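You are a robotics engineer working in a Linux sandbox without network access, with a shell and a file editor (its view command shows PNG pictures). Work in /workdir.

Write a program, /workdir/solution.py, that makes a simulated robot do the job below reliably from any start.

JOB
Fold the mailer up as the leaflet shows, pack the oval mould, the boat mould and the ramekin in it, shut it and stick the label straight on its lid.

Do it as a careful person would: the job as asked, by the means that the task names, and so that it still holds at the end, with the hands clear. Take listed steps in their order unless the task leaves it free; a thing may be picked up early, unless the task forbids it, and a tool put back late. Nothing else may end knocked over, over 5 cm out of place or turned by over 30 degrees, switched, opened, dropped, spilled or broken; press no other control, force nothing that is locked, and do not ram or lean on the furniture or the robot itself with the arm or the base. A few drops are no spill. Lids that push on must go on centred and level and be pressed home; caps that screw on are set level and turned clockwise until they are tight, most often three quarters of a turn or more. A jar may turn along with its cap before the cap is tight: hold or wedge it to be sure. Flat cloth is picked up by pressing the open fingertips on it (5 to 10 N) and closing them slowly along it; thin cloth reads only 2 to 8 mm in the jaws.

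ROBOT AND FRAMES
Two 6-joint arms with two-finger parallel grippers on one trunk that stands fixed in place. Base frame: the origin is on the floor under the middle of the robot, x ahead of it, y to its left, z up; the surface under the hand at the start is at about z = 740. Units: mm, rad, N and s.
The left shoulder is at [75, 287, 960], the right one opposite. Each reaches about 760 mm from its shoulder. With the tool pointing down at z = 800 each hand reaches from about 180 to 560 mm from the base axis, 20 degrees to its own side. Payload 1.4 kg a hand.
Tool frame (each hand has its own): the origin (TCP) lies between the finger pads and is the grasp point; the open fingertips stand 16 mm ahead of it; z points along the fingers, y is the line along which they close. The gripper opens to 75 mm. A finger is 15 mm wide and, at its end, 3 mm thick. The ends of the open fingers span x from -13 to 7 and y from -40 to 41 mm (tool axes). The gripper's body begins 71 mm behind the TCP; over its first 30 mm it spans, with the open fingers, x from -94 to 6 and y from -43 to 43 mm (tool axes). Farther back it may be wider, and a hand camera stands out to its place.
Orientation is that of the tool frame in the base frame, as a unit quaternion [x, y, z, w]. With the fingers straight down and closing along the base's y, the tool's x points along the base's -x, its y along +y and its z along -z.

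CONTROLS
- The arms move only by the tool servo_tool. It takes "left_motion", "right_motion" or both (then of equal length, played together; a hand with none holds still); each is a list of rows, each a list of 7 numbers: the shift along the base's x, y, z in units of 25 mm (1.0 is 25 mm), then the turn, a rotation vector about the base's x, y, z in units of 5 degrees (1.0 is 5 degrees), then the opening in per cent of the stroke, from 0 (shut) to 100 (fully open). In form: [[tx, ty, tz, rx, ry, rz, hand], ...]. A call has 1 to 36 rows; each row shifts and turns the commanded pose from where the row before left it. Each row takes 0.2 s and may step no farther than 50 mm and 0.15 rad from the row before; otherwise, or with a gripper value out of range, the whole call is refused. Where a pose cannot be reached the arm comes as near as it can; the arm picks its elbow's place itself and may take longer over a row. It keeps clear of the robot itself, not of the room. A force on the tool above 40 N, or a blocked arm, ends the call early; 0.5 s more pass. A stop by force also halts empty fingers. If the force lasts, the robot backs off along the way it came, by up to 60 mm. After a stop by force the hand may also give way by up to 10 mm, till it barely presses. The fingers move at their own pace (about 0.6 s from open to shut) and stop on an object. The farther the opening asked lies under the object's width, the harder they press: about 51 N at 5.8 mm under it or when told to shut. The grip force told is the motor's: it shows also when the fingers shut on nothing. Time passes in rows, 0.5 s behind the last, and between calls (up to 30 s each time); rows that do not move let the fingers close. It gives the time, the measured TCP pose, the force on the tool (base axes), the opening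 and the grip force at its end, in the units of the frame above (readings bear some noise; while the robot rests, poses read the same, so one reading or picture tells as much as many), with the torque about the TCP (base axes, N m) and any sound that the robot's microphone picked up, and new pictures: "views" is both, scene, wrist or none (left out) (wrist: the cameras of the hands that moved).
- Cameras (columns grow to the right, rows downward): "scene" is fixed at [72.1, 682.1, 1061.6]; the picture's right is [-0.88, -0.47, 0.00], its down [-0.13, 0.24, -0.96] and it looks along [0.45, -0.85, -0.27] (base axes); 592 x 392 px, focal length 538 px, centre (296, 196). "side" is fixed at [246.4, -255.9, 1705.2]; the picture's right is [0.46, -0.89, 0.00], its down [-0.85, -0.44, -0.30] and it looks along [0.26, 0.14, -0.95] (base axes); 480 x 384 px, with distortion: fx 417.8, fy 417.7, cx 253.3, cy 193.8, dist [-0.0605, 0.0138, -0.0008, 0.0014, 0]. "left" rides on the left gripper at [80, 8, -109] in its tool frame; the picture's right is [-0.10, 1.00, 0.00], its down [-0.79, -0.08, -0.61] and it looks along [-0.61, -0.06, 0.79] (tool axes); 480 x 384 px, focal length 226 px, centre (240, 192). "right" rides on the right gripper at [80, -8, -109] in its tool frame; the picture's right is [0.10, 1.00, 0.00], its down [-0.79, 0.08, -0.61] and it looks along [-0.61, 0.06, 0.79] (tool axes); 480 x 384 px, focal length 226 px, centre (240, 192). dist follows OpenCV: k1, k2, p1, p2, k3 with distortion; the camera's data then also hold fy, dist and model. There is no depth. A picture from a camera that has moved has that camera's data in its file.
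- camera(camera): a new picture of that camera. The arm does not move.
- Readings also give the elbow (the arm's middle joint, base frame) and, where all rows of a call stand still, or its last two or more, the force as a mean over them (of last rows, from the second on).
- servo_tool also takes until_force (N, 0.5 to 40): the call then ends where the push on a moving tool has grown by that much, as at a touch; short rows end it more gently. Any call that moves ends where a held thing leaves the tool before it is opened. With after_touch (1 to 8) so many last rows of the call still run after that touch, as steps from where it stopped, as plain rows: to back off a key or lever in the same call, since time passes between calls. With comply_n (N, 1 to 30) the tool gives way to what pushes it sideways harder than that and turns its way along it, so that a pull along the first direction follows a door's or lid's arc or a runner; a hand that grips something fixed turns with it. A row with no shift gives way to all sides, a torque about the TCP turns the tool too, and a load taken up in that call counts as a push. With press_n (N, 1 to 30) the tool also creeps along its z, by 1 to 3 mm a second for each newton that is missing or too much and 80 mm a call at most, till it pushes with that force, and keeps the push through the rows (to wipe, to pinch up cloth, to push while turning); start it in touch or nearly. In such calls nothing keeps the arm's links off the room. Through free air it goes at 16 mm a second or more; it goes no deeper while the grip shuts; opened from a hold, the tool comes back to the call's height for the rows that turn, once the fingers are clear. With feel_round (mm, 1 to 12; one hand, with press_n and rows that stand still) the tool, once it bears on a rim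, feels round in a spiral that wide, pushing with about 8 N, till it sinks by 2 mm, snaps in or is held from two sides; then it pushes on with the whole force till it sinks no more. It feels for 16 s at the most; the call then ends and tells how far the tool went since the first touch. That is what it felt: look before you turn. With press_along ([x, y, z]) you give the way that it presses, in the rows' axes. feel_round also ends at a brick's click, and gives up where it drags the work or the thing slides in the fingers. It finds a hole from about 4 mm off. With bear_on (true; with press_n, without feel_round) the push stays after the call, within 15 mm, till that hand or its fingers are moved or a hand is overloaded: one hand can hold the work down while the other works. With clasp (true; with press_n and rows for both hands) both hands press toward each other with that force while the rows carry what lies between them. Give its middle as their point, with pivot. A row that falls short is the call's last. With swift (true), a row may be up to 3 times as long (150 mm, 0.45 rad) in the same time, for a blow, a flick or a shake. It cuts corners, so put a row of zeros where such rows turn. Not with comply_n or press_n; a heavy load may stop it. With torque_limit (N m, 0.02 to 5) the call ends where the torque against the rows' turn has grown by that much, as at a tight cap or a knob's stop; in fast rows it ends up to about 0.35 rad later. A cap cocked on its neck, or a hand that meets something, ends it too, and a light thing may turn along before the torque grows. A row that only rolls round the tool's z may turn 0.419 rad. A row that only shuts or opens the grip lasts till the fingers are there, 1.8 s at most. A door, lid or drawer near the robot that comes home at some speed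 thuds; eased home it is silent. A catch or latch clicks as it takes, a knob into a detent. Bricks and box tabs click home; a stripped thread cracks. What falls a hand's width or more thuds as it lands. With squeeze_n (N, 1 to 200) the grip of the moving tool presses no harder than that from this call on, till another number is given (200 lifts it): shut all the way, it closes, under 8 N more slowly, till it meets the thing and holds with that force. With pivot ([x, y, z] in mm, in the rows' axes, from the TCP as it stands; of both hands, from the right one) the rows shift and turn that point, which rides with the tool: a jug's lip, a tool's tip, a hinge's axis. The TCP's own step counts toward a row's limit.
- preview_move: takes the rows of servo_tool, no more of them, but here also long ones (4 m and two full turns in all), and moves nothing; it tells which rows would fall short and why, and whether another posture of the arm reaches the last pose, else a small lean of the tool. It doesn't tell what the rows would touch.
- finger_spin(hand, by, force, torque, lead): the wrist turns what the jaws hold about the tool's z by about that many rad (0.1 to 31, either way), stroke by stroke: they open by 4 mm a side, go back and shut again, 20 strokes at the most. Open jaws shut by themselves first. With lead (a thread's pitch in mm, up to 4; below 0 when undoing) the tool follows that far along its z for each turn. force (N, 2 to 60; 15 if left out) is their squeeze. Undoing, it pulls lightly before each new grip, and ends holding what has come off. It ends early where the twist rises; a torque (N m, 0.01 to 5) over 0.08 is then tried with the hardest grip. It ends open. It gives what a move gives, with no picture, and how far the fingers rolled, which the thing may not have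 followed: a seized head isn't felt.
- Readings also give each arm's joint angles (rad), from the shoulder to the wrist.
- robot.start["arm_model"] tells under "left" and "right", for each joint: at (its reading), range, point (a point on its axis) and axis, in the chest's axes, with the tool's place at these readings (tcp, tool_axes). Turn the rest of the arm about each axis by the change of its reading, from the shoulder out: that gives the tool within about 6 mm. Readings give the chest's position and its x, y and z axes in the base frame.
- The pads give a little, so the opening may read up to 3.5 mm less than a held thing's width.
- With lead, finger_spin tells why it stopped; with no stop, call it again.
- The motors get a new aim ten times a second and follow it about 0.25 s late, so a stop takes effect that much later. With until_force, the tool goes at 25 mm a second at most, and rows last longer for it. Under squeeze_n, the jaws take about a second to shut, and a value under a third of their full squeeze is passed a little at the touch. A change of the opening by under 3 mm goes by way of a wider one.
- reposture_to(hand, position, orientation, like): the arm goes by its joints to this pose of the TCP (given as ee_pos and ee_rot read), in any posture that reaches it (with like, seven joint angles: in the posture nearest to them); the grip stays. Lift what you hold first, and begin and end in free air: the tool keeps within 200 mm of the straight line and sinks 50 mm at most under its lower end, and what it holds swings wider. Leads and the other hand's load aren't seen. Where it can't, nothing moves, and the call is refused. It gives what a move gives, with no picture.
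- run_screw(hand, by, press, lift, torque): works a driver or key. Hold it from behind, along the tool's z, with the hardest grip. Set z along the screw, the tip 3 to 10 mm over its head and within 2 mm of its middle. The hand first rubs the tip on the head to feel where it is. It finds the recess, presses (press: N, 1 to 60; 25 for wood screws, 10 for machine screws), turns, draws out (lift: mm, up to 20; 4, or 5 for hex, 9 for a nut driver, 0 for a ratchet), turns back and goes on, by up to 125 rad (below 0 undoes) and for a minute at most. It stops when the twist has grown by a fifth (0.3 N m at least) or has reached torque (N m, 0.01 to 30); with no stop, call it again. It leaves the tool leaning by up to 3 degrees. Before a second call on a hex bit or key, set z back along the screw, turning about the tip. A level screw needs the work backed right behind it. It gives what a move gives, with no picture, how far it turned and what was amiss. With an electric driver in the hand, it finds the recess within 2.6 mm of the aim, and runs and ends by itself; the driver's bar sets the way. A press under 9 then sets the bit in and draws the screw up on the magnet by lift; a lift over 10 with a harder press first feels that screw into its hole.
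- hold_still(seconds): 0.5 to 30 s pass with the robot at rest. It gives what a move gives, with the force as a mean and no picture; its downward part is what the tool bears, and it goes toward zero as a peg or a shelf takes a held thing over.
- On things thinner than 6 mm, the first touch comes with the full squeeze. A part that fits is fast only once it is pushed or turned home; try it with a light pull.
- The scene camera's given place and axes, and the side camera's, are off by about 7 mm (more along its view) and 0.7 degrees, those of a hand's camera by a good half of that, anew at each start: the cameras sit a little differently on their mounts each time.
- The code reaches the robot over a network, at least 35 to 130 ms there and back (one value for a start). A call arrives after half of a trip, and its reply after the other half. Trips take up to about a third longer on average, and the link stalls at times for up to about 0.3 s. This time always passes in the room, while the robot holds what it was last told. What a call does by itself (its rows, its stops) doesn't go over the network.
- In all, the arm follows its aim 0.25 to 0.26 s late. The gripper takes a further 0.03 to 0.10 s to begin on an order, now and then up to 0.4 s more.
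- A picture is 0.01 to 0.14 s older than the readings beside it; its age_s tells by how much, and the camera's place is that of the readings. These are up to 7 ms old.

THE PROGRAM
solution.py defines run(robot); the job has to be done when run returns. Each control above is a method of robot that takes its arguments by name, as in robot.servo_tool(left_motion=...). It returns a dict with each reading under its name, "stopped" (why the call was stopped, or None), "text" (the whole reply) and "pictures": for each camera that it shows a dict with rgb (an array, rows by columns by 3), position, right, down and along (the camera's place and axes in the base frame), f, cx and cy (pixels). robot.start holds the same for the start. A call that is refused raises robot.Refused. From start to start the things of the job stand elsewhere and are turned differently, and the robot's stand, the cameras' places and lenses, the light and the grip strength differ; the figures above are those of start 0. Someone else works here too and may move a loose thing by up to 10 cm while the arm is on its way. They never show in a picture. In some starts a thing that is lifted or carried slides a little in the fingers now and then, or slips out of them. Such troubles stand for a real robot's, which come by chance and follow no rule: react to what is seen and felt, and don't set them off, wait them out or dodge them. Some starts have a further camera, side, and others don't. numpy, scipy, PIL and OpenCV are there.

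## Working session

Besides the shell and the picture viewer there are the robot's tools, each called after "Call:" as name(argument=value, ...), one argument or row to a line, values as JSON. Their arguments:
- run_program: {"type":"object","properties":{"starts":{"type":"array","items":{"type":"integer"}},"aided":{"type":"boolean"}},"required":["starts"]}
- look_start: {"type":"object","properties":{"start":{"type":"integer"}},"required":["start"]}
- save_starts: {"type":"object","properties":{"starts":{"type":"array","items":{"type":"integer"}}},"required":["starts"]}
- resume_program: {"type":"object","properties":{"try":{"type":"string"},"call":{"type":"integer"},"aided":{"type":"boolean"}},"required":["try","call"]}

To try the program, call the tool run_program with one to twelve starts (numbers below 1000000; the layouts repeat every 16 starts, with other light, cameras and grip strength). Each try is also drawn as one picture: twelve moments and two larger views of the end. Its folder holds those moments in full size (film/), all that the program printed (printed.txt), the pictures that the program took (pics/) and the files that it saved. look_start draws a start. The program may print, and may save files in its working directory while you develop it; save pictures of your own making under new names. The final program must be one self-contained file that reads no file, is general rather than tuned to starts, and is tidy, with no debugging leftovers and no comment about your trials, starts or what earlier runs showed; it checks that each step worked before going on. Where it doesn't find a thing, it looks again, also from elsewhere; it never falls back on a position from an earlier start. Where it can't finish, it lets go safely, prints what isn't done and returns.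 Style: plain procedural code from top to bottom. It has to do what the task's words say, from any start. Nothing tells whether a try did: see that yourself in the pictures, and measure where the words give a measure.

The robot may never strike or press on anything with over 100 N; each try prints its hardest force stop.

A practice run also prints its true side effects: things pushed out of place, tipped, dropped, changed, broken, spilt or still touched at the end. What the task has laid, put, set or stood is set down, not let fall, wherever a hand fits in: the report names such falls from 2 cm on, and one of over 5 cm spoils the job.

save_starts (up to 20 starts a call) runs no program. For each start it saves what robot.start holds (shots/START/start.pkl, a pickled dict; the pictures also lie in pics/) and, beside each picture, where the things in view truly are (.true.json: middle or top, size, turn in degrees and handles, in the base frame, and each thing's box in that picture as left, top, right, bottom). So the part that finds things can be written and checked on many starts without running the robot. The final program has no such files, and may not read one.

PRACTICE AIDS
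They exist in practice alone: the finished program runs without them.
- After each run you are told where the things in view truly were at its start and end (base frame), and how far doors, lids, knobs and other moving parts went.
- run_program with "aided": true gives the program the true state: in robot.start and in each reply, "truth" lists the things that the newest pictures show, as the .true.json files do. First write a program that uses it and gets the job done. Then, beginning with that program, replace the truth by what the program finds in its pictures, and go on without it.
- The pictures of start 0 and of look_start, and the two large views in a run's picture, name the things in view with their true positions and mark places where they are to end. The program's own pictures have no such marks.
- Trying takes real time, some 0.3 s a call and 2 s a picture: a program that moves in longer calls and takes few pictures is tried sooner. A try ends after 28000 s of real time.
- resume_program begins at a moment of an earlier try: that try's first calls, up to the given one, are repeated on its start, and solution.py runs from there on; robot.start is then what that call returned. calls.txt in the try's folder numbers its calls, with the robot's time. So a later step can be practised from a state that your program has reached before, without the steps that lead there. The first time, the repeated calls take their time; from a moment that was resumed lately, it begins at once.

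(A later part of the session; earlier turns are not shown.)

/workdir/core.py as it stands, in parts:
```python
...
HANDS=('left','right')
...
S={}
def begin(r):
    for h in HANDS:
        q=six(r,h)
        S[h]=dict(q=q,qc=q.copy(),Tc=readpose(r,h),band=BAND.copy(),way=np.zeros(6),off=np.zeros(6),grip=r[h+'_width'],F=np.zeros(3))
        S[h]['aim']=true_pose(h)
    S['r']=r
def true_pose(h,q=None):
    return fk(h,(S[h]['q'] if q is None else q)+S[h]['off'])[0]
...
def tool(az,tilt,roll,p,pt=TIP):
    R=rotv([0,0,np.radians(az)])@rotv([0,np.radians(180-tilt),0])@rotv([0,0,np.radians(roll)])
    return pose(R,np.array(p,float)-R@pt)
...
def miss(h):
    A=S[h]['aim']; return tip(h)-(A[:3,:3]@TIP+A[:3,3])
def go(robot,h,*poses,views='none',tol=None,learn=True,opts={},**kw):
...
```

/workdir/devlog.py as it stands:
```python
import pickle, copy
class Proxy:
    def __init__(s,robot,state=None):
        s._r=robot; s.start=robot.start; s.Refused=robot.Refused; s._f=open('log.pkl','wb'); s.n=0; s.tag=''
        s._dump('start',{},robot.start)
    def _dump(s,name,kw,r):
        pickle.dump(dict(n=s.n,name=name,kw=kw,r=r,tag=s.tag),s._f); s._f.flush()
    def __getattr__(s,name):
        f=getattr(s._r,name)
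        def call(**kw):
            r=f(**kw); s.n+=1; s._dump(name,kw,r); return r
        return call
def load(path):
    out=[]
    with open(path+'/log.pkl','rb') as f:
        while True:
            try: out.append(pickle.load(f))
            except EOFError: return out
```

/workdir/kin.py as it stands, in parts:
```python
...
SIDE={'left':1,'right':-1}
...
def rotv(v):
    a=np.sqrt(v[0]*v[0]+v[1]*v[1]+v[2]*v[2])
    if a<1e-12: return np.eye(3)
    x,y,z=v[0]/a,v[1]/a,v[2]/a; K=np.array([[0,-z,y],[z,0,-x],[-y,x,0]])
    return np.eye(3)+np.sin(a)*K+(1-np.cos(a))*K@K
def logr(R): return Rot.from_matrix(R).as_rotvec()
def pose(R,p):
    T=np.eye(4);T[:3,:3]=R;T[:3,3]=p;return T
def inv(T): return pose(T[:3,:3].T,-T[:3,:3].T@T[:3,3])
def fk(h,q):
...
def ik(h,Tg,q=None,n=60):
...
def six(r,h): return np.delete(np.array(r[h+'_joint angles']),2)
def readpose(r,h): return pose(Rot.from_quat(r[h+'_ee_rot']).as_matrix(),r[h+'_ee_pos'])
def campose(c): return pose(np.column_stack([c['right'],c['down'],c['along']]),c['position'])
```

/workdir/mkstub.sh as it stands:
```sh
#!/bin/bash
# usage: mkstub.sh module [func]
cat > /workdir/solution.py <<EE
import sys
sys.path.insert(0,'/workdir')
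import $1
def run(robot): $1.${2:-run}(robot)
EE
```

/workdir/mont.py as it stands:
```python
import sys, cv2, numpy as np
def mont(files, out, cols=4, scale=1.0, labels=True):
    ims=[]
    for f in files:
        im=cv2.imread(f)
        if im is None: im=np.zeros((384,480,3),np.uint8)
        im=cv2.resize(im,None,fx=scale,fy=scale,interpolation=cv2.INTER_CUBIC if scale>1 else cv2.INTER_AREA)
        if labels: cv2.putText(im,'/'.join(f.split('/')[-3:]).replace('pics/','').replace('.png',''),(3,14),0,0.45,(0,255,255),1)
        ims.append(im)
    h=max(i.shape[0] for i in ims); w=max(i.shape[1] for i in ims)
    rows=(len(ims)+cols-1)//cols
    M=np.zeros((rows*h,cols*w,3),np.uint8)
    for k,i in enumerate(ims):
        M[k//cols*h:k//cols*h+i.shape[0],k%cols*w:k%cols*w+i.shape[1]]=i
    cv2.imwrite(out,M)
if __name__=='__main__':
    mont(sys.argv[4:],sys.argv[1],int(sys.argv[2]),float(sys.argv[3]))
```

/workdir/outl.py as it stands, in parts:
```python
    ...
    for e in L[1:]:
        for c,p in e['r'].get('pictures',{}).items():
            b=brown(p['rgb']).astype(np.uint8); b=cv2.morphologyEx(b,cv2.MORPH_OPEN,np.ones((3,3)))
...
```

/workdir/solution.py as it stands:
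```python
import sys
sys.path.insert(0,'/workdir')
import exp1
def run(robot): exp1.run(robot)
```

```bash
cd /workdir; cat > exp2.py <<'E'
from core import *
import devlog
np.set_printoptions(precision=1,suppress=True,linewidth=200)
def ang(r): return {t['name'][7:]:t['now'] for t in r['truth'] if 'now' in t and (abs(t['now'])>0.5 or 'front wall' in t['name'])},[(t['centre'],t['yaw'],t['tilt']) for t in r['truth'] if t['name']=='mailer']
def run(robot):
    robot=devlog.Proxy(robot); begin(robot.start)
    S['right']['off']=np.radians([-0.87,-0.12,0.63,-0.09,-1.48,0.03]); S['left']['off']=np.radians([1.51,-2.18,3.3,-5.25,1.33,4.07])
    for h in HANDS: S[h]['aim']=true_pose(h)
    f=open('out.txt','w')
    def P(*a): print(robot.n,*a,file=f,flush=True)
    go(robot,'left',tool(-70,68,0,[400,80,930]),grip=75,tol=1); P(miss('left'))
    for roll,g in ((-100,0),(-55,0),(-10,0),(35,0),(80,0),(-10,75),(80,75)):
        go(robot,'right',tool(30,0,roll,[425,-70,800]),grip=g); P(miss('right'))
        go(robot,'right',tol=1); P('  ',miss('right')); robot.camera(camera='left')
    O=np.array([427,-25,740.])
    go(robot,'right',tool(45,40,0,O+[-130,-40,80]),grip=0)
    go(robot,'left',tool(-55,35,0,O+[35,40,60]),tool(-55,35,0,O+[35,40,12]),grip=0,tol=1.5); P(miss('left'))
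    r=go(robot,'left',tool(-55,35,0,O+[35,40,4]),step=4); P('touch',miss('left'),r['left_ft_force'])
    r=go(robot,'left',F=(0,0,-8),views='both'); P('press',miss('left'),r['left_ft_force'],ang(r))
    R=lambda x,z: tool(45,40,0,O+[x,-40,z])
    r=go(robot,'right',R(-135,-15),tol=2,views='wrist'); P(miss('right'),ang(r))
    r=go(robot,'right',R(-98,-15),step=8); P(miss('right'),ang(r))
    def arc(t,rho=45):
        t=np.radians(t); return R(-51.5-rho*np.cos(t)-6*np.sin(t),1.5+rho*np.sin(t)-6*np.cos(t))
    t0=0
    for t1 in (20,50,90,125,150):
        r=go(robot,'right',*[arc(t) for t in np.arange(t0,t1+1,5)],step=8,learn=False,views='both' if t1 in (50,125) else 'none'); P('fold',t1,miss('right'),r['right_ft_force'],ang(r))
        if t1==125:
            r=robot.hold_still(seconds=10); P('held',ang(r))
        t0=max(t1-80,-10)
        r=go(robot,'right',*[arc(t) for t in np.arange(t1,t0-1,-10)],step=12,learn=False); P('  back',t0,miss('right'),r['right_ft_force'],ang(r))
        r=robot.hold_still(seconds=5); P('  wait',ang(r))
    r=go(robot,'right',R(-135,70),views='both'); P(ang(r))
    r=robot.hold_still(seconds=20); P('  wait',ang(r))
E
./mkstub.sh exp2
```

```text
(no output)
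```

Call:
run_program(
  starts=[11],
  aided=true,
)

```text
start 11: the program ran to its end; ended at 175 s after 81 calls; force stops 0; side effects: sb box is still touched; picture: runs/006_start11/film.png
truly, at the start (base frame, mm): mailer middle [427.0, -25.0, 741.0], turned -90.0 degrees; oval mould middle [450.0, -374.0, 749.0], turned -26.0 degrees; mailer inside top [431.0, -25.0, 743.0], turned -90.0 degrees; boat mould middle [470.0, 304.0, 748.0], turned 167.0 degrees; ramekin middle [577.0, 300.0, 751.0], turned 129.0 degrees; label middle [524.0, -355.0, 815.0], turned -90.0 degrees; mailer right front ear middle [348.0, -132.0, 741.0], turned to -0.0 degrees (shut 90.0, open 0.0); mailer left front ear middle [348.0, 83.0, 741.0], turned to -0.0 degrees (shut 90.0, open 0.0); mailer right wall top middle [427.0, -174.0, 741.0], turned to -0.0 degrees (shut 90.0, open 0.0); mailer right outer wall middle [427.0, -142.0, 741.0], turned to -0.0 degrees (shut 90.0, open 0.0); mailer right inner wall middle [427.0, -206.0, 741.0], turned to -0.0 degrees (shut 90.0, open 0.0); mailer left wall top middle [427.0, 125.0, 741.0], turned to -0.0 degrees (shut 90.0, open 0.0); mailer left outer wall middle [427.0, 93.0, 741.0], turned to -0.0 degrees (shut 90.0, open 0.0); mailer left inner wall middle [427.0, 157.0, 741.0], turned to -0.0 degrees (shut 90.0, open 0.0); mailer front wall middle [347.0, -24.0, 741.0], turned to -0.0 degrees (shut 90.0, open 0.0); mailer right back ear middle [506.0, -132.0, 741.0], turned to 0.0 degrees (shut 90.0, open 0.0)
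truly, at the end (base frame, mm): mailer middle [436.0, -29.0, 743.0], turned -88.0 degrees; oval mould middle [450.0, -374.0, 749.0], turned -26.0 degrees; mailer inside top [440.0, -29.0, 744.0], turned -88.0 degrees; boat mould middle [470.0, 304.0, 748.0], turned 167.0 degrees; ramekin middle [577.0, 300.0, 751.0], turned 129.0 degrees; label middle [524.0, -355.0, 815.0], turned -90.0 degrees; mailer left outer wall middle [433.0, 89.0, 743.0], turned to 1.0 degrees (shut 90.0, open 0.0); mailer back wall middle [517.0, -26.0, 742.0], turned to 1.6 degrees (shut 90.0, open 0.0); mailer left back ear middle [512.0, 81.0, 742.0], turned to 0.9 degrees (shut 90.0, open 0.0); mailer left wall top middle [432.0, 121.0, 744.0], turned to -0.0 degrees (shut 90.0, open 0.0); mailer front wall middle [356.0, -31.0, 742.0], turned to -6.1 degrees (shut 90.0, open 0.0); mailer left front ear middle [354.0, 76.0, 743.0], turned to 1.2 degrees (shut 90.0, open 0.0); mailer right front ear middle [360.0, -138.0, 743.0], turned to 1.3 degrees (shut 90.0, open 0.0); mailer left inner wall middle [431.0, 153.0, 745.0], turned to -0.0 degrees (shut 90.0, open 0.0); mailer left lid wing middle [593.0, 74.0, 742.0], turned to 0.7 degrees (shut 90.0, open 0.0); mailer lid middle [596.0, -24.0, 742.0], turned to -0.0 degrees (shut 90.0, open 0.0)
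truly, parts that move: mailer right front ear turns from 90 (shut) to 0 (open) degrees: -0 at the start, -0 to 3.8 on the way, 1.3 at the end; mailer left front ear turns from 90 (shut) to 0 (open) degrees: -0 at the start, -0 to 1.3 on the way, 1.2 at the end; mailer right wall top turns from 90 (shut) to 0 (open) degrees: -0 at the start, -0 to -0 on the way, -0 at the end; mailer right outer wall turns from 90 (shut) to 0 (open) degrees: -0 at the start, -0 to -0 on the way, 0 at the end; mailer right inner wall turns from 90 (shut) to 0 (open) degrees: -0 at the start, -0 to -0 on the way, -0 at the end; mailer left wall top turns from 90 (shut) to 0 (open) degrees: -0 at the start, -0 to -0 on the way, -0 at the end; mailer left outer wall turns from 90 (shut) to 0 (open) degrees: -0 at the start, -0 to 2 on the way, 1 at the end; mailer left inner wall turns from 90 (shut) to 0 (open) degrees: -0 at the start, -0 to -0 on the way, -0 at the end
```

```bash
cd /workdir; cat runs/006*/out.txt; ls runs/006*/pics | grep png | tr '\n' ' '
```

```text
5 [1.  1.  2.9]
6 [-1.5  2.1 -0.3]
11    [0.7 1.  2.4]
13 [-0.1  1.5  1.9]
18    [-0.4  0.6  0.3]
20 [-1.7  1.   0.3]
25    [ 0.1  0.9 -0.9]
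27 [-0.6 -0.7 -3.3]
32    [1.2 2.5 1.5]
34 [-0.6 -1.3  1.1]
39    [-0.4 -0.7 -0. ]
41 [-0.5 -4.4 -1.6]
46    [ 0.8 -0.2  0. ]
48 [-1.3  1.4 -0.7]
51    [ 0.2 -0.8  0.2]
55 [-1.3  0.4 -0.3]
56 touch [ 0.5 -1.   5.3] [-1.7, 1.8, 5.6]
57 press [-0.2  0.7  3.7] [-2.6, 0.4, 16.2] ({'front wall': 0.0}, [([428.0, -25.0, 741.0], -90.0, 0)])
62 [-1.1 -2.1 -0.8] ({'front wall': 0.0}, [([428.0, -25.0, 741.0], -90.0, 0)])
63 [-14.3   3.8  -0.8] ({'front wall': -6.5, 'back wall': 1.3}, [([428.0, -25.0, 743.0], -90.0, 1)])
64 fold 20 [-1.8 -0.4 -2.2] [-2.9, -0.2, -4.6] ({'front wall': 0.8}, [([434.0, -28.0, 741.0], -87.0, 0)])
65   back -10 [ 1.9  4.1 14.1] [-16.7, -12.4, 29.2] ({'front wall': -21.9, 'left outer wall': 1.7, 'back wall': 4.7, 'left back ear': 0.8, 'right front ear': 3.6, 'left front ear': 1.2, 'left lid wing': 0.7}, [([433.0, -28.0, 747.0], -87.0, 5)])
66   wait ({'front wall': -25.5, 'left outer wall': 1.8, 'back wall': 5.6, 'right front ear': 3.6, 'left back ear': 0.9, 'left front ear': 1.2, 'left lid wing': 0.7}, [([433.0, -28.0, 748.0], -88.0, 6)])
67 fold 50 [8.4 2.3 2.7] [-1.2, 0.4, -5.2] ({'front wall': -4.6, 'left outer wall': 1.1, 'back wall': 1.2, 'left back ear': 0.9, 'right front ear': 1.4, 'left front ear': 1.2, 'left lid wing': 0.7}, [([435.0, -28.0, 743.0], -87.0, 1)])
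68   back -10 [ 1.5 -3.6 10.9] [-15.5, -11.8, 30.8] ({'front wall': -30.7, 'left outer wall': 1.9, 'right front ear': 3.8, 'back wall': 7.1, 'left back ear': 0.9, 'left front ear': 1.3, 'left lid wing': 0.7}, [([433.0, -29.0, 749.0], -88.0, 7)])
69   wait ({'front wall': -33.4, 'right front ear': 3.8, 'left outer wall': 2.0, 'back wall': 7.8, 'left back ear': 0.9, 'left front ear': 1.3, 'left lid wing': 0.7}, [([432.0, -29.0, 749.0], -89.0, 8)])
70 fold 90 [ 9.5 -2.1  1.3] [-5.8, -2.4, 1.1] ({'left outer wall': 1.1, 'front wall': -7.4, 'back wall': 2.0, 'left back ear': 0.9, 'right front ear': 1.4, 'left front ear': 1.3}, [([436.0, -28.0, 743.0], -88.0, 2)])
71   back 10 [-2.5  0.8  0.3] [-1.0, -4.3, 10.4] ({'front wall': -9.0, 'left outer wall': 1.1, 'right front ear': 1.4, 'back wall': 2.2, 'left back ear': 0.9, 'left front ear': 1.3, 'left lid wing': 0.7}, [([436.0, -28.0, 744.0], -88.0, 2)])
72   wait ({'front wall': -9.4, 'left outer wall': 1.1, 'right front ear': 1.4, 'back wall': 2.2, 'left back ear': 0.9, 'left front ear': 1.3, 'left lid wing': 0.7}, [([436.0, -28.0, 744.0], -88.0, 2)])
73 fold 125 [10.1 -2.4  0.8] [-5.3, -1.4, 0.1] ({'left outer wall': 1.1, 'back wall': 1.9, 'left back ear': 0.9, 'front wall': -7.1, 'right front ear': 1.4, 'left front ear': 1.3}, [([436.0, -29.0, 743.0], -88.0, 2)])
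74 held ({'left outer wall': 1.1, 'back wall': 1.7, 'left back ear': 0.9, 'front wall': -6.5, 'right front ear': 1.4, 'left front ear': 1.3}, [([436.0, -29.0, 743.0], -88.0, 2)])
75   back 45 [-2.3  1.9 -3.7] [1.1, -0.7, 2.9] ({'front wall': -6.4, 'left outer wall': 1.1, 'back wall': 1.7, 'left back ear': 0.9, 'right front ear': 1.3, 'left front ear': 1.3, 'left lid wing': 0.7}, [([436.0, -29.0, 743.0], -88.0, 2)])
76   wait ({'front wall': -6.3, 'left outer wall': 1.1, 'back wall': 1.7, 'left back ear': 0.9, 'right front ear': 1.3, 'left front ear': 1.3, 'left lid wing': 0.7}, [([436.0, -29.0, 743.0], -88.0, 2)])
77 fold 150 [ 6.6 -3.8 -1.9] [-5.0, -2.0, 2.5] ({'left outer wall': 1.1, 'back wall': 1.7, 'front wall': -6.2, 'left back ear': 0.9, 'right front ear': 1.3, 'left front ear': 1.3}, [([436.0, -29.0, 743.0], -88.0, 2)])
78   back 70 [ 0.3  3.7 -0.2] [4.7, 2.1, -3.7] ({'front wall': -6.2, 'left outer wall': 1.1, 'back wall': 1.7, 'left back ear': 0.9, 'right front ear': 1.3, 'left front ear': 1.3, 'left lid wing': 0.7}, [([436.0, -29.0, 743.0], -88.0, 2)])
79   wait ({'front wall': -6.2, 'left outer wall': 1.1, 'back wall': 1.7, 'left back ear': 0.9, 'right front ear': 1.3, 'left front ear': 1.3, 'left lid wing': 0.7}, [([436.0, -29.0, 743.0], -88.0, 2)])
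80 ({'left outer wall': 1.1, 'back wall': 1.6, 'left back ear': 0.9, 'front wall': -6.1, 'left front ear': 1.3, 'right front ear': 1.3, 'left lid wing': 0.7}, [([436.0, -29.0, 743.0], -88.0, 2)])
81   wait ({'left outer wall': 1.0, 'back wall': 1.6, 'left back ear': 0.9, 'front wall': -6.1, 'left front ear': 1.2, 'right front ear': 1.3, 'left lid wing': 0.7}, [([436.0, -29.0, 743.0], -88.0, 2)])
000_left.png 000_right.png 000_scene.png 000_side.png 014_left.png 022_left.png 030_left.png 038_left.png 046_left.png 054_left.png 060_left.png 066_left.png 066_scene.png 071_right.png 079_right.png 079_scene.png 087_right.png 087_scene.png 097_right.png 097_scene.png 
```

```bash
cd /workdir/runs/006*/pics; python3 ../../../mont.py /tmp/a.png 3 1.1 066_left.png 066_scene.png 071_right.png 079_right.png 079_scene.png 097_right.png; python3 - <<'E'
import cv2,numpy as np
ims=[cv2.resize(cv2.imread(f'{n:03d}_left.png')[::-1,::-1][130:,100:380],None,fx=1.7,fy=1.7,interpolation=cv2.INTER_CUBIC) for n in (14,22,30,38,46,54,60)]
ims.append(ims[0]*0)
cv2.imwrite('/tmp/b.png',np.uint8(255*(np.vstack([np.hstack(ims[:4]),np.hstack(ims[4:])])/255)**0.7))
E
```

```text
(no output)
```

View /tmp/a.png

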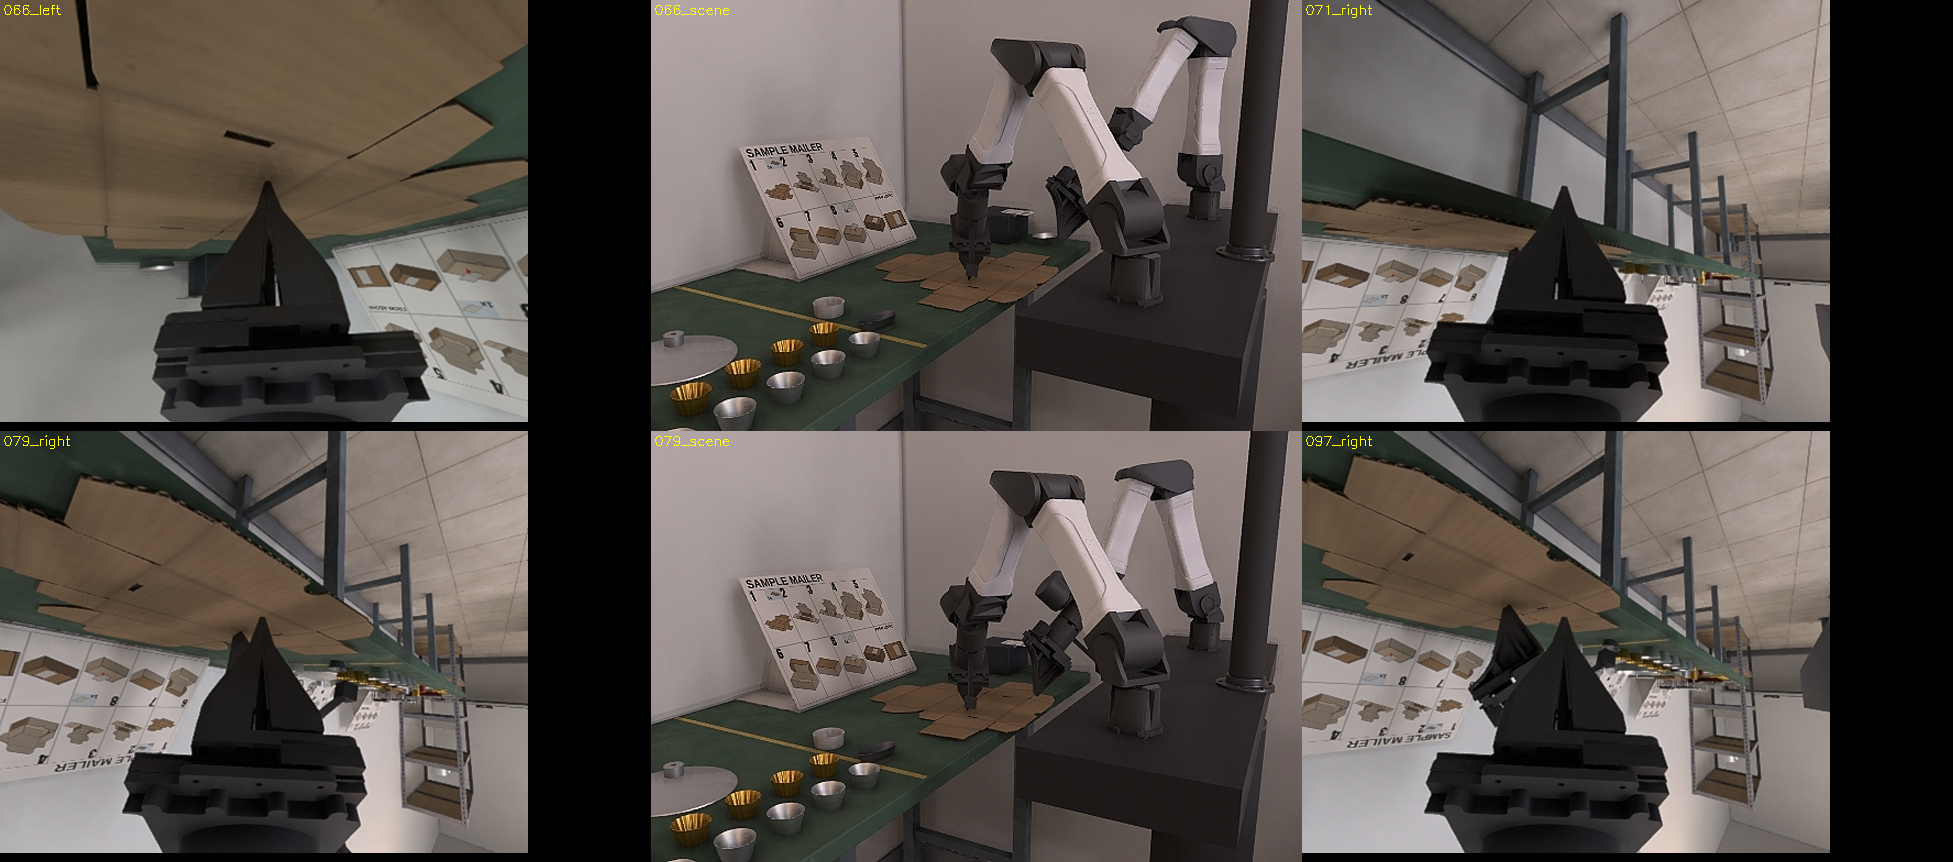

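View /tmp/b.png

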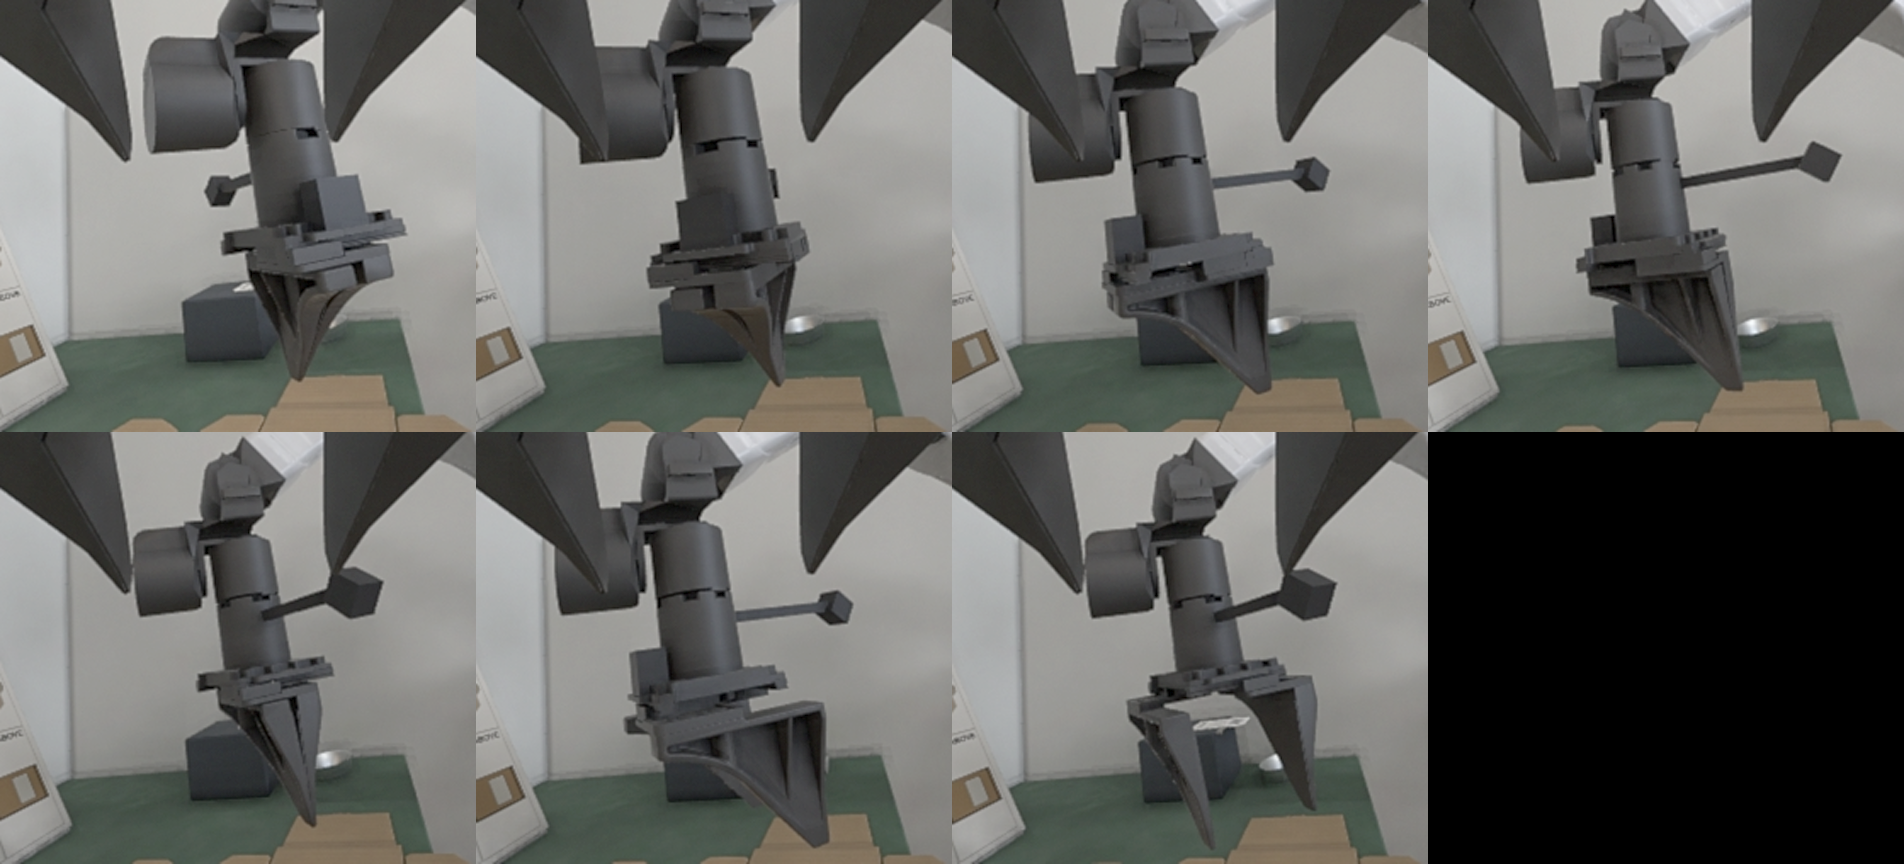

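```bash
cd /workdir; cat > shape.py <<'E'
from core import *
import devlog,cv2
L=devlog.load('runs/006_start11')
off={'right':np.radians([-0.87,-0.12,0.63,-0.09,-1.48,0.03]),'left':np.radians([1.51,-2.18,3.3,-5.25,1.33,4.07])}
ims=[]
E=[e for e in L if e['name']=='camera']
for k,pl in ((2,'y'),(5,'y'),(0,'x'),(4,'x'),(6,'x')):
    r=E[k]['r'];p=r['pictures']['left']
    M=inv(readpose(L[0]['r'],'left'))@campose(L[0]['r']['pictures']['left'])@pose(rotv(np.radians([0.07,0.32,0.4])),[-6.16,2.2,-0.29])
    r=L[E[k]['n']-1]['r']
    C=fk('left',six(r,'left')+off['left'])[0]@M; T=fk('right',six(r,'right')+off['right'])[0]; A=inv(C)@T
    a=np.arange(-110,30,1/3) if pl=='y' else np.arange(-70,70,1/3); U,Z=np.meshgrid(a,np.arange(-130,30,1/3))
    o=0 if k!=5 else 37.5*np.sign(inv(A)[1,3])
    P=np.stack([U,0*U+o,Z] if pl=='y' else [0*U,U,Z],-1)@A[:3,:3].T+A[:3,3]
    im=cv2.remap(p['rgb'],np.float32(P[...,0]/P[...,2]*225.7+239.5),np.float32(P[...,1]/P[...,2]*225.7+191.5),cv2.INTER_CUBIC)
    im=np.uint8(255*(im/255)**0.6)[...,::-1].copy()
    for u in range(int(round(a[0])),int(a[-1]),10):
        for z in range(-130,30,10): cv2.circle(im,(int((u-a[0])*3),(z+130)*3),2 if u==0 or z==0 else 1,(0,255,255),-1)
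    cv2.putText(im,str(inv(A)[:3,3].round()),(0,15),0,0.5,(0,0,255),1)
    ims.append(im)
cv2.imwrite('/tmp/a.png',np.hstack(ims))
E
python3 shape.py
```

```text
(no output)
```

View /tmp/a.png

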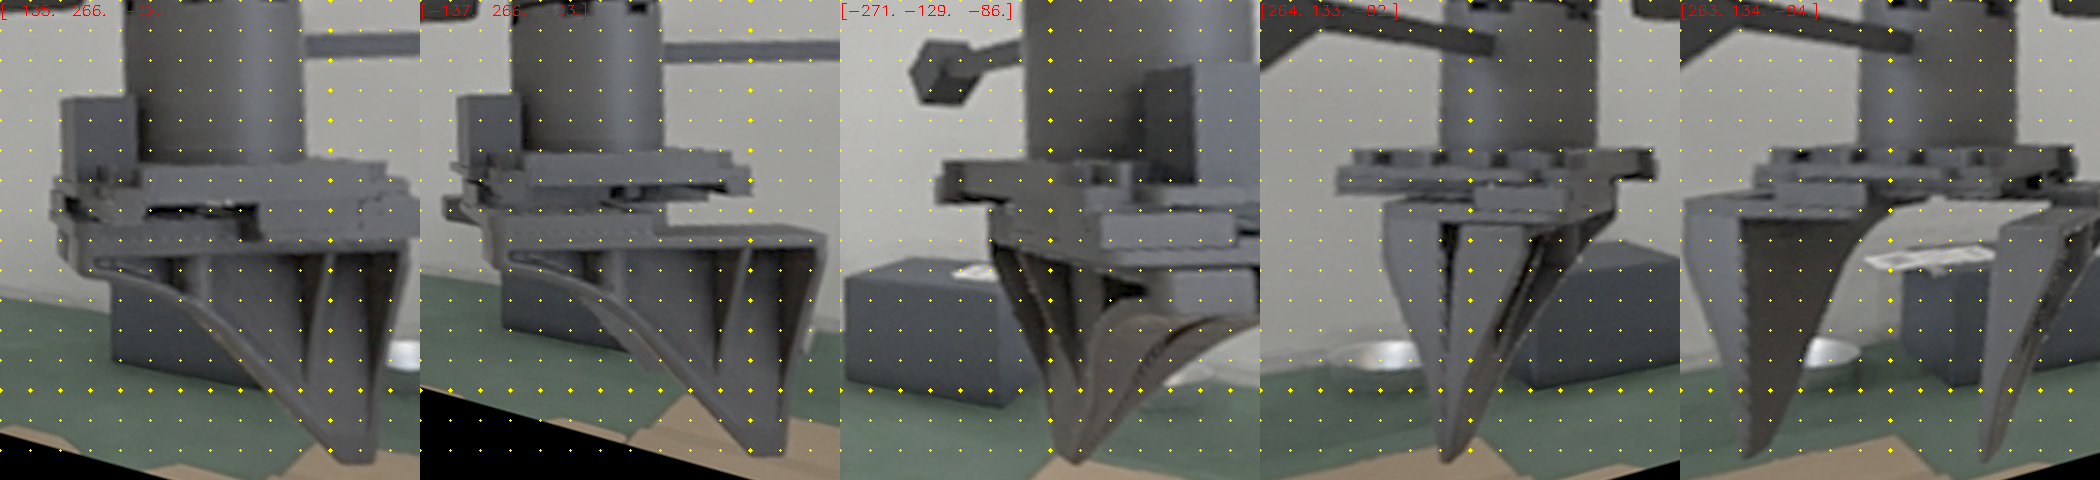

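```bash
cd /workdir
python3 - <<'E'
import pickle,cv2,numpy as np
from kin import *
ims=[]
for h in ('right','left'):
    A=np.array([pickle.load(open(f'shots/{s}/start.pkl','rb'))['pictures'][h]['rgb'] for s in range(16)])
    for im in (np.median(A,0),A[3]):
        im=cv2.resize(np.uint8(255*(im/255)**0.6)[140:350,50:420,::-1],None,fx=2.5,fy=2.5,interpolation=cv2.INTER_CUBIC)
        d=pickle.load(open('shots/0/start.pkl','rb')); M=inv(campose(d['pictures'][h]))@readpose(d,h)
        for s in (1,-1):
            for p in [(-5,37.5,16),(6,37.5,16),(6,40.5,16),(-53,37.5,-36),(12,37.5,-58),(12,58,-58),(9,49,-20)]:
                q=M[:3,:3]@(np.array(p)*[1,s,1])+M[:3,3]; u=(q[:2]/q[2]*225.7+[240-50,192-140])*2.5
                cv2.circle(im,tuple(np.int32(u)),2,(0,255,255),-1)
        ims.append(im)
cv2.imwrite('/tmp/a.png',np.vstack([np.hstack(ims[:2]),np.hstack(ims[2:])]))
E
```

```text
(no output)
```

View /tmp/a.png

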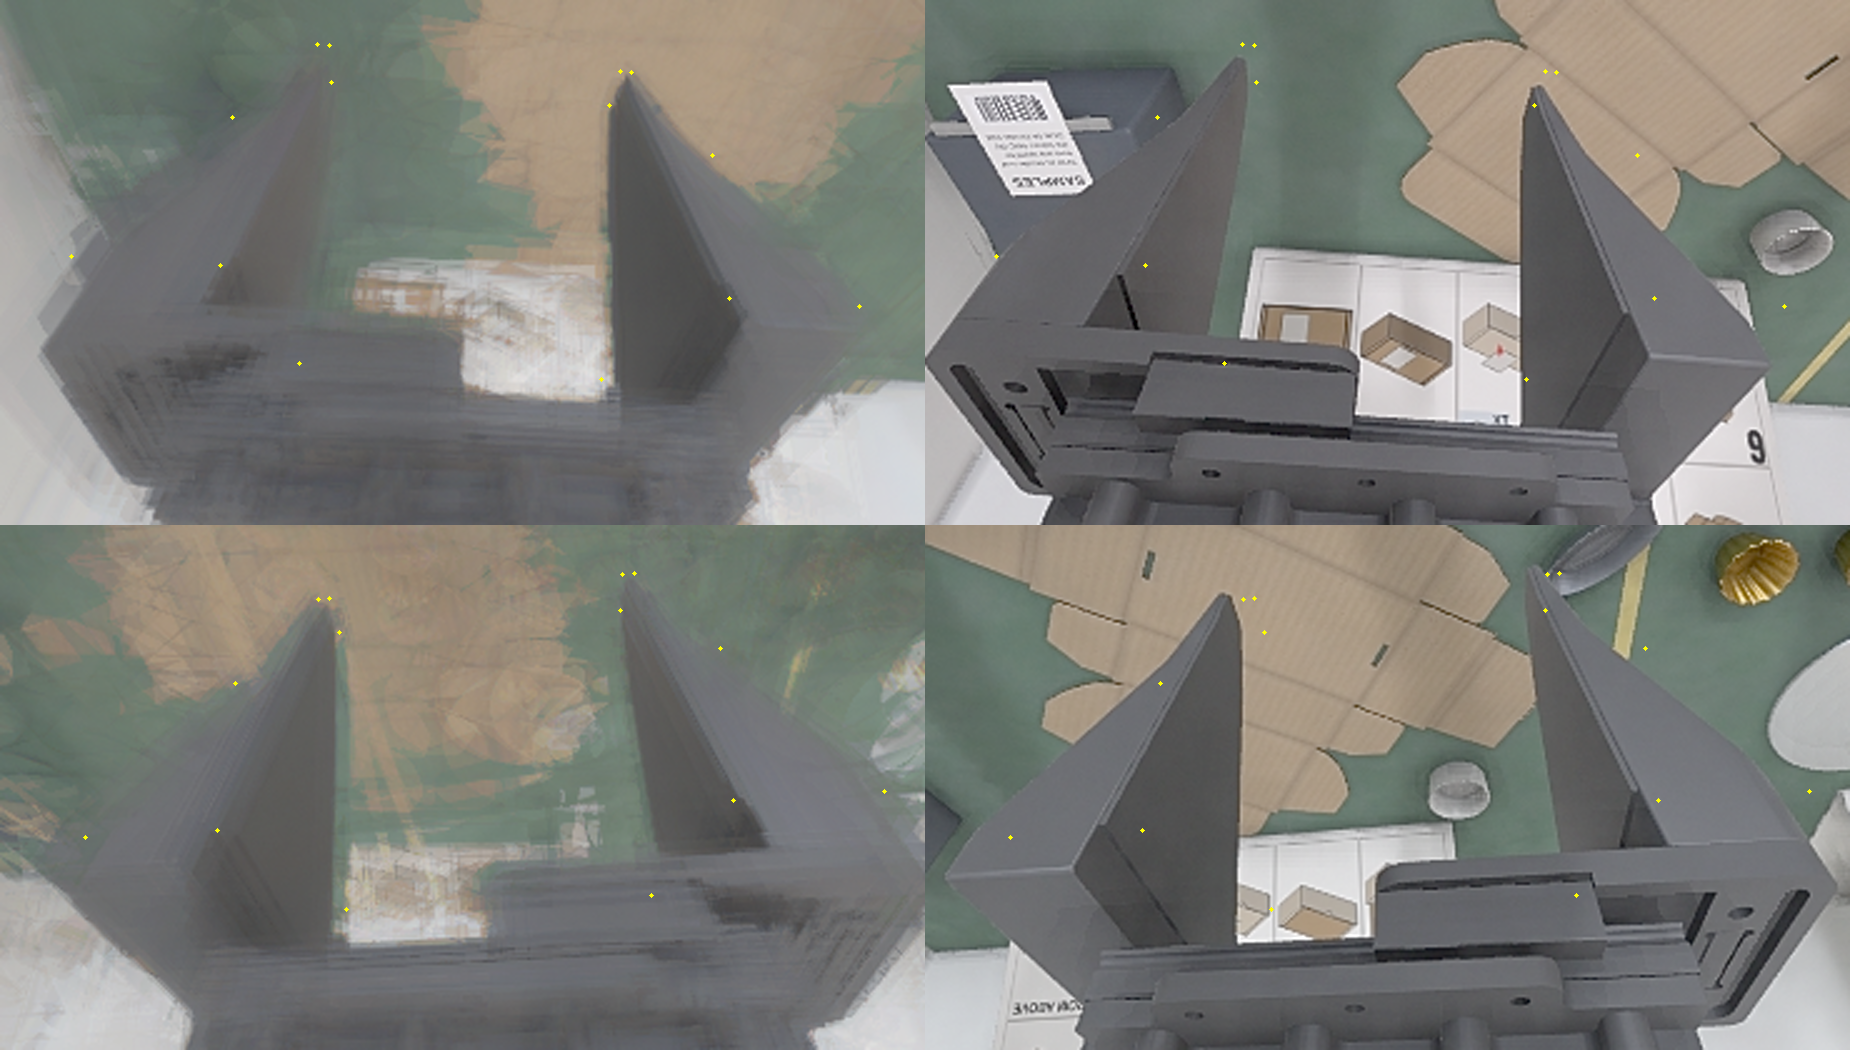

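```bash
cd /workdir; cat > mountfit.py <<'E'
import pickle,cv2,numpy as np,devlog
from kin import *
from scipy.optimize import least_squares
from scipy.ndimage import map_coordinates
np.set_printoptions(precision=2,suppress=True,linewidth=200)
G={}
for s in range(16):
    d=pickle.load(open(f'shots/{s}/start.pkl','rb'))
    for h in SIDE: G[s,h]=[(d['pictures'][h]['rgb'],d[h+'_width'])]
for e in devlog.load('runs/005_start11')[1:]:
    for h,p in e['r'].get('pictures',{}).items(): G[11,h].append((p['rgb'],e['r'][h+'_width']))
M0={}
for h in SIDE:
    Ms=[inv(readpose(d,h))@campose(d['pictures'][h]) for d in [pickle.load(open(f'shots/{s}/start.pkl','rb')) for s in range(16)]]
    M0[h]=pose(Rot.from_matrix([m[:3,:3] for m in Ms]).mean().as_matrix(),np.mean([m[:3,3] for m in Ms],0)); print(h,M0[h][:3,3],logr(M0[h][:3,:3]).round(4).tolist())
p0=np.array([15.5,2.7,4.5,8,14.5,19.5,-4,-14,-50,0.,6.])
def chain(p):
    return np.array([[6,p[5],-61],[6,p[4],-42],[6,p[3],-22],[6,p[2],-3],[p[10],p[1],p[0]],[p[10],p[9],p[0]],[p[6],0,p[0]],[p[7],0,5],[p[8],0,-33]])
cnt=[4,4,4,5,3,3,3,5]
def pts(p,w):
    c=chain(p); P=[];D=[]
    for a,b,n in zip(c[:-1],c[1:],cnt):
        for t in (np.arange(n)+1)/(n+1): P.append(a+(b-a)*t);D.append(b-a)
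    P=np.array(P);D=np.array(D); P[:,1]+=w/2
    keep=np.arange(len(P))<(17 if w<10 else 99)
    return np.r_[P[keep],P[keep]*[1,-1,1]],np.r_[D[keep],-D[keep]*[1,-1,1]]
def proj(C,P):
    Q=(P-C[:3,3])@C[:3,:3]; return Q[:,:2]/np.maximum(Q[:,2:],1)*225.7+[239.5,191.5]
def cam(h,x): return M0[h]@pose(rotv(np.radians(x[:3])),x[3:])
def match(rgb,w,C,p,rng):
    P,D=pts(p,w);u=proj(C,P);t=proj(C,P+D*.01)-u;t/=np.linalg.norm(t,axis=1)[:,None]; n=np.c_[-t[:,1],t[:,0]]
    a=cv2.GaussianBlur(rgb.astype(np.float32),(0,0),0.6); f=a[...,1]+0.7*a[...,0]-0.7*a[...,2]
    s=np.arange(-rng-1.5,rng+1.51,0.25); Q=u[:,None]+n[:,None]*s[None,:,None]
    F=map_coordinates(f,[Q[...,1],Q[...,0]],order=1); Gd=F[:,8:]-F[:,:-8]; Sc=Gd/(F[:,:-8]+10); k=Sc.argmax(1); g=Gd[np.arange(len(k)),k]
    w_=np.maximum(Gd-0.6*g[:,None],0)*(np.abs(np.arange(Gd.shape[1])-k[:,None])<7); off=(w_*s[4:-4]).sum(1)/(w_.sum(1)+1e-9)
    ok=g>12; return np.where(ok)[0],(u+n*off[:,None])[ok],n[ok]
X={k:np.zeros(6) for k in G}; p=p0.copy(); PR=np.array([.25,.25,.25,2.5,2.5,2.5])
for it,rng in enumerate([12,10,8,6,4,3,3,2,2,2,2,2]):
    Mt={k:[(w,match(rgb,w,cam(k[1],X[k]),p,rng)) for rgb,w in v] for k,v in G.items()}
    def res(k,x,p):
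        C=cam(k[1],x); Pw={w:proj(C,pts(p,w)[0]) for w in set(w for w,_ in Mt[k])}
        return np.concatenate([((Pw[w][i]-u)*n).sum(1) for w,(i,u,n) in Mt[k]])
    for k in G: X[k]=least_squares(lambda x:np.r_[res(k,x,p),x/PR*0.4],X[k],loss='cauchy',f_scale=rng/4,max_nfev=15).x
    if it>1:
        K=list(G); m=np.mean([X[k]*([1,1,1,1,1,1] if k[1]=='left' else [1,-1,-1,-1,1,1]) for k in K],0)
        for k in K: X[k]=X[k]-m*([1,1,1,1,1,1] if k[1]=='left' else [1,-1,-1,-1,1,1])
        p=least_squares(lambda p:np.r_[np.concatenate([res(k,X[k],p) for k in K]),(p-p0)*0.3],p,loss='cauchy',f_scale=0.5,max_nfev=6).x
print(p,m,np.std(list(X.values()),0))
print([round(float(np.median(np.abs(res(k,X[k],p)))),2) for k in G]); print(X[11,'left'],X[11,'right'],X[5,'left'])
print(chain(p).round(1).tolist())
E
time python3 mountfit.py
```

```text
left [  80.12    7.89 -108.47] [-0.496, -0.5479, 1.6017]
right [  79.84   -7.92 -109.5 ] [-0.5337, -0.4839, 1.4153]
[ 13.29   1.97   4.87  10.21  19.18  25.03  -9.12 -16.45 -42.75  -1.72   6.94] [-0.15 -0.81  0.32  2.48 -0.4  -0.11] [2.34 4.12 1.12 9.86 5.61 5.9 ]
[0.49, 0.31, 0.34, 0.28, 0.46, 0.25, 1.05, 0.33, 0.36, 0.36, 0.34, 0.42, 1.03, 0.36, 0.31, 0.3, 0.43, 0.23, 0.54, 0.54, 0.64, 0.3, 0.59, 0.48, 0.79, 0.39, 0.63, 0.5, 0.36, 0.37, 0.91, 0.32]
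[ 0.87  0.87  0.09 -5.36  2.36  2.97] [ 1.3  -0.93  0.24  4.4   1.04 -6.15] [ 1.31  0.87 -0.03  1.13 -1.01 -2.56]
[[6.0, 25.0, -61.0], [6.0, 19.2, -42.0], [6.0, 10.2, -22.0], [6.0, 4.9, -3.0], [6.9, 2.0, 13.3], [6.9, -1.7, 13.3], [-9.1, 0.0, 13.3], [-16.4, 0.0, 5.0], [-42.7, 0.0, -33.0]]
real	1m5.951s
user	0m54.889s
sys	0m2.821s
```

```bash
cd /workdir; cat > exp3.py <<'E'
from core import *
import devlog
def run(robot):
    robot=devlog.Proxy(robot); begin(robot.start)
    m=[t for t in robot.start['truth'] if t['name']=='mailer'][0]; O=np.array(m['centre'])
    rng=np.random.default_rng(int(O[0]))
    go(robot,'left',tool(0,10,0,[300,300,960]))
    for h in ('right','left'):
        s=SIDE[h]
        for i in range(14):
            while True:
                T=tool(-s*rng.uniform(-10,100),rng.uniform(0,60),rng.uniform(-100,100),[0,0,0])
                look=T[:3,:3]@np.array([-0.25,0,0.95]); dist=rng.uniform(60,200)
                T[:3,3]=O+[30,0,0]+rng.uniform(-60,60,3)*[1,1,0]-look*dist
                q,e=ik(h,T); cam=T[:3,:3]@[80,0,-109]+T[:3,3]
                if e<0.5 and q[2]>0.5 and T[2,3]>805 and cam[2]>860 and abs(q[5])<1.85 and abs(q[3])<1.35 and -100<T[1,3]*s<200 and T[0,3]>270 and cam[0]>200 and fk(h,q)[1][3,0]>200 and np.linalg.norm(logr(T[:3,:3]@S[h]['aim'][:3,:3].T))<2: break
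            go(robot,h,T,grip=0 if i in(3,9) else 75,still=3,step=40,rstep=0.13,views='wrist')
        go(robot,h,tool(0,10,0,[300,300*s,960]))
E
./mkstub.sh exp3
```

```text
(no output)
```

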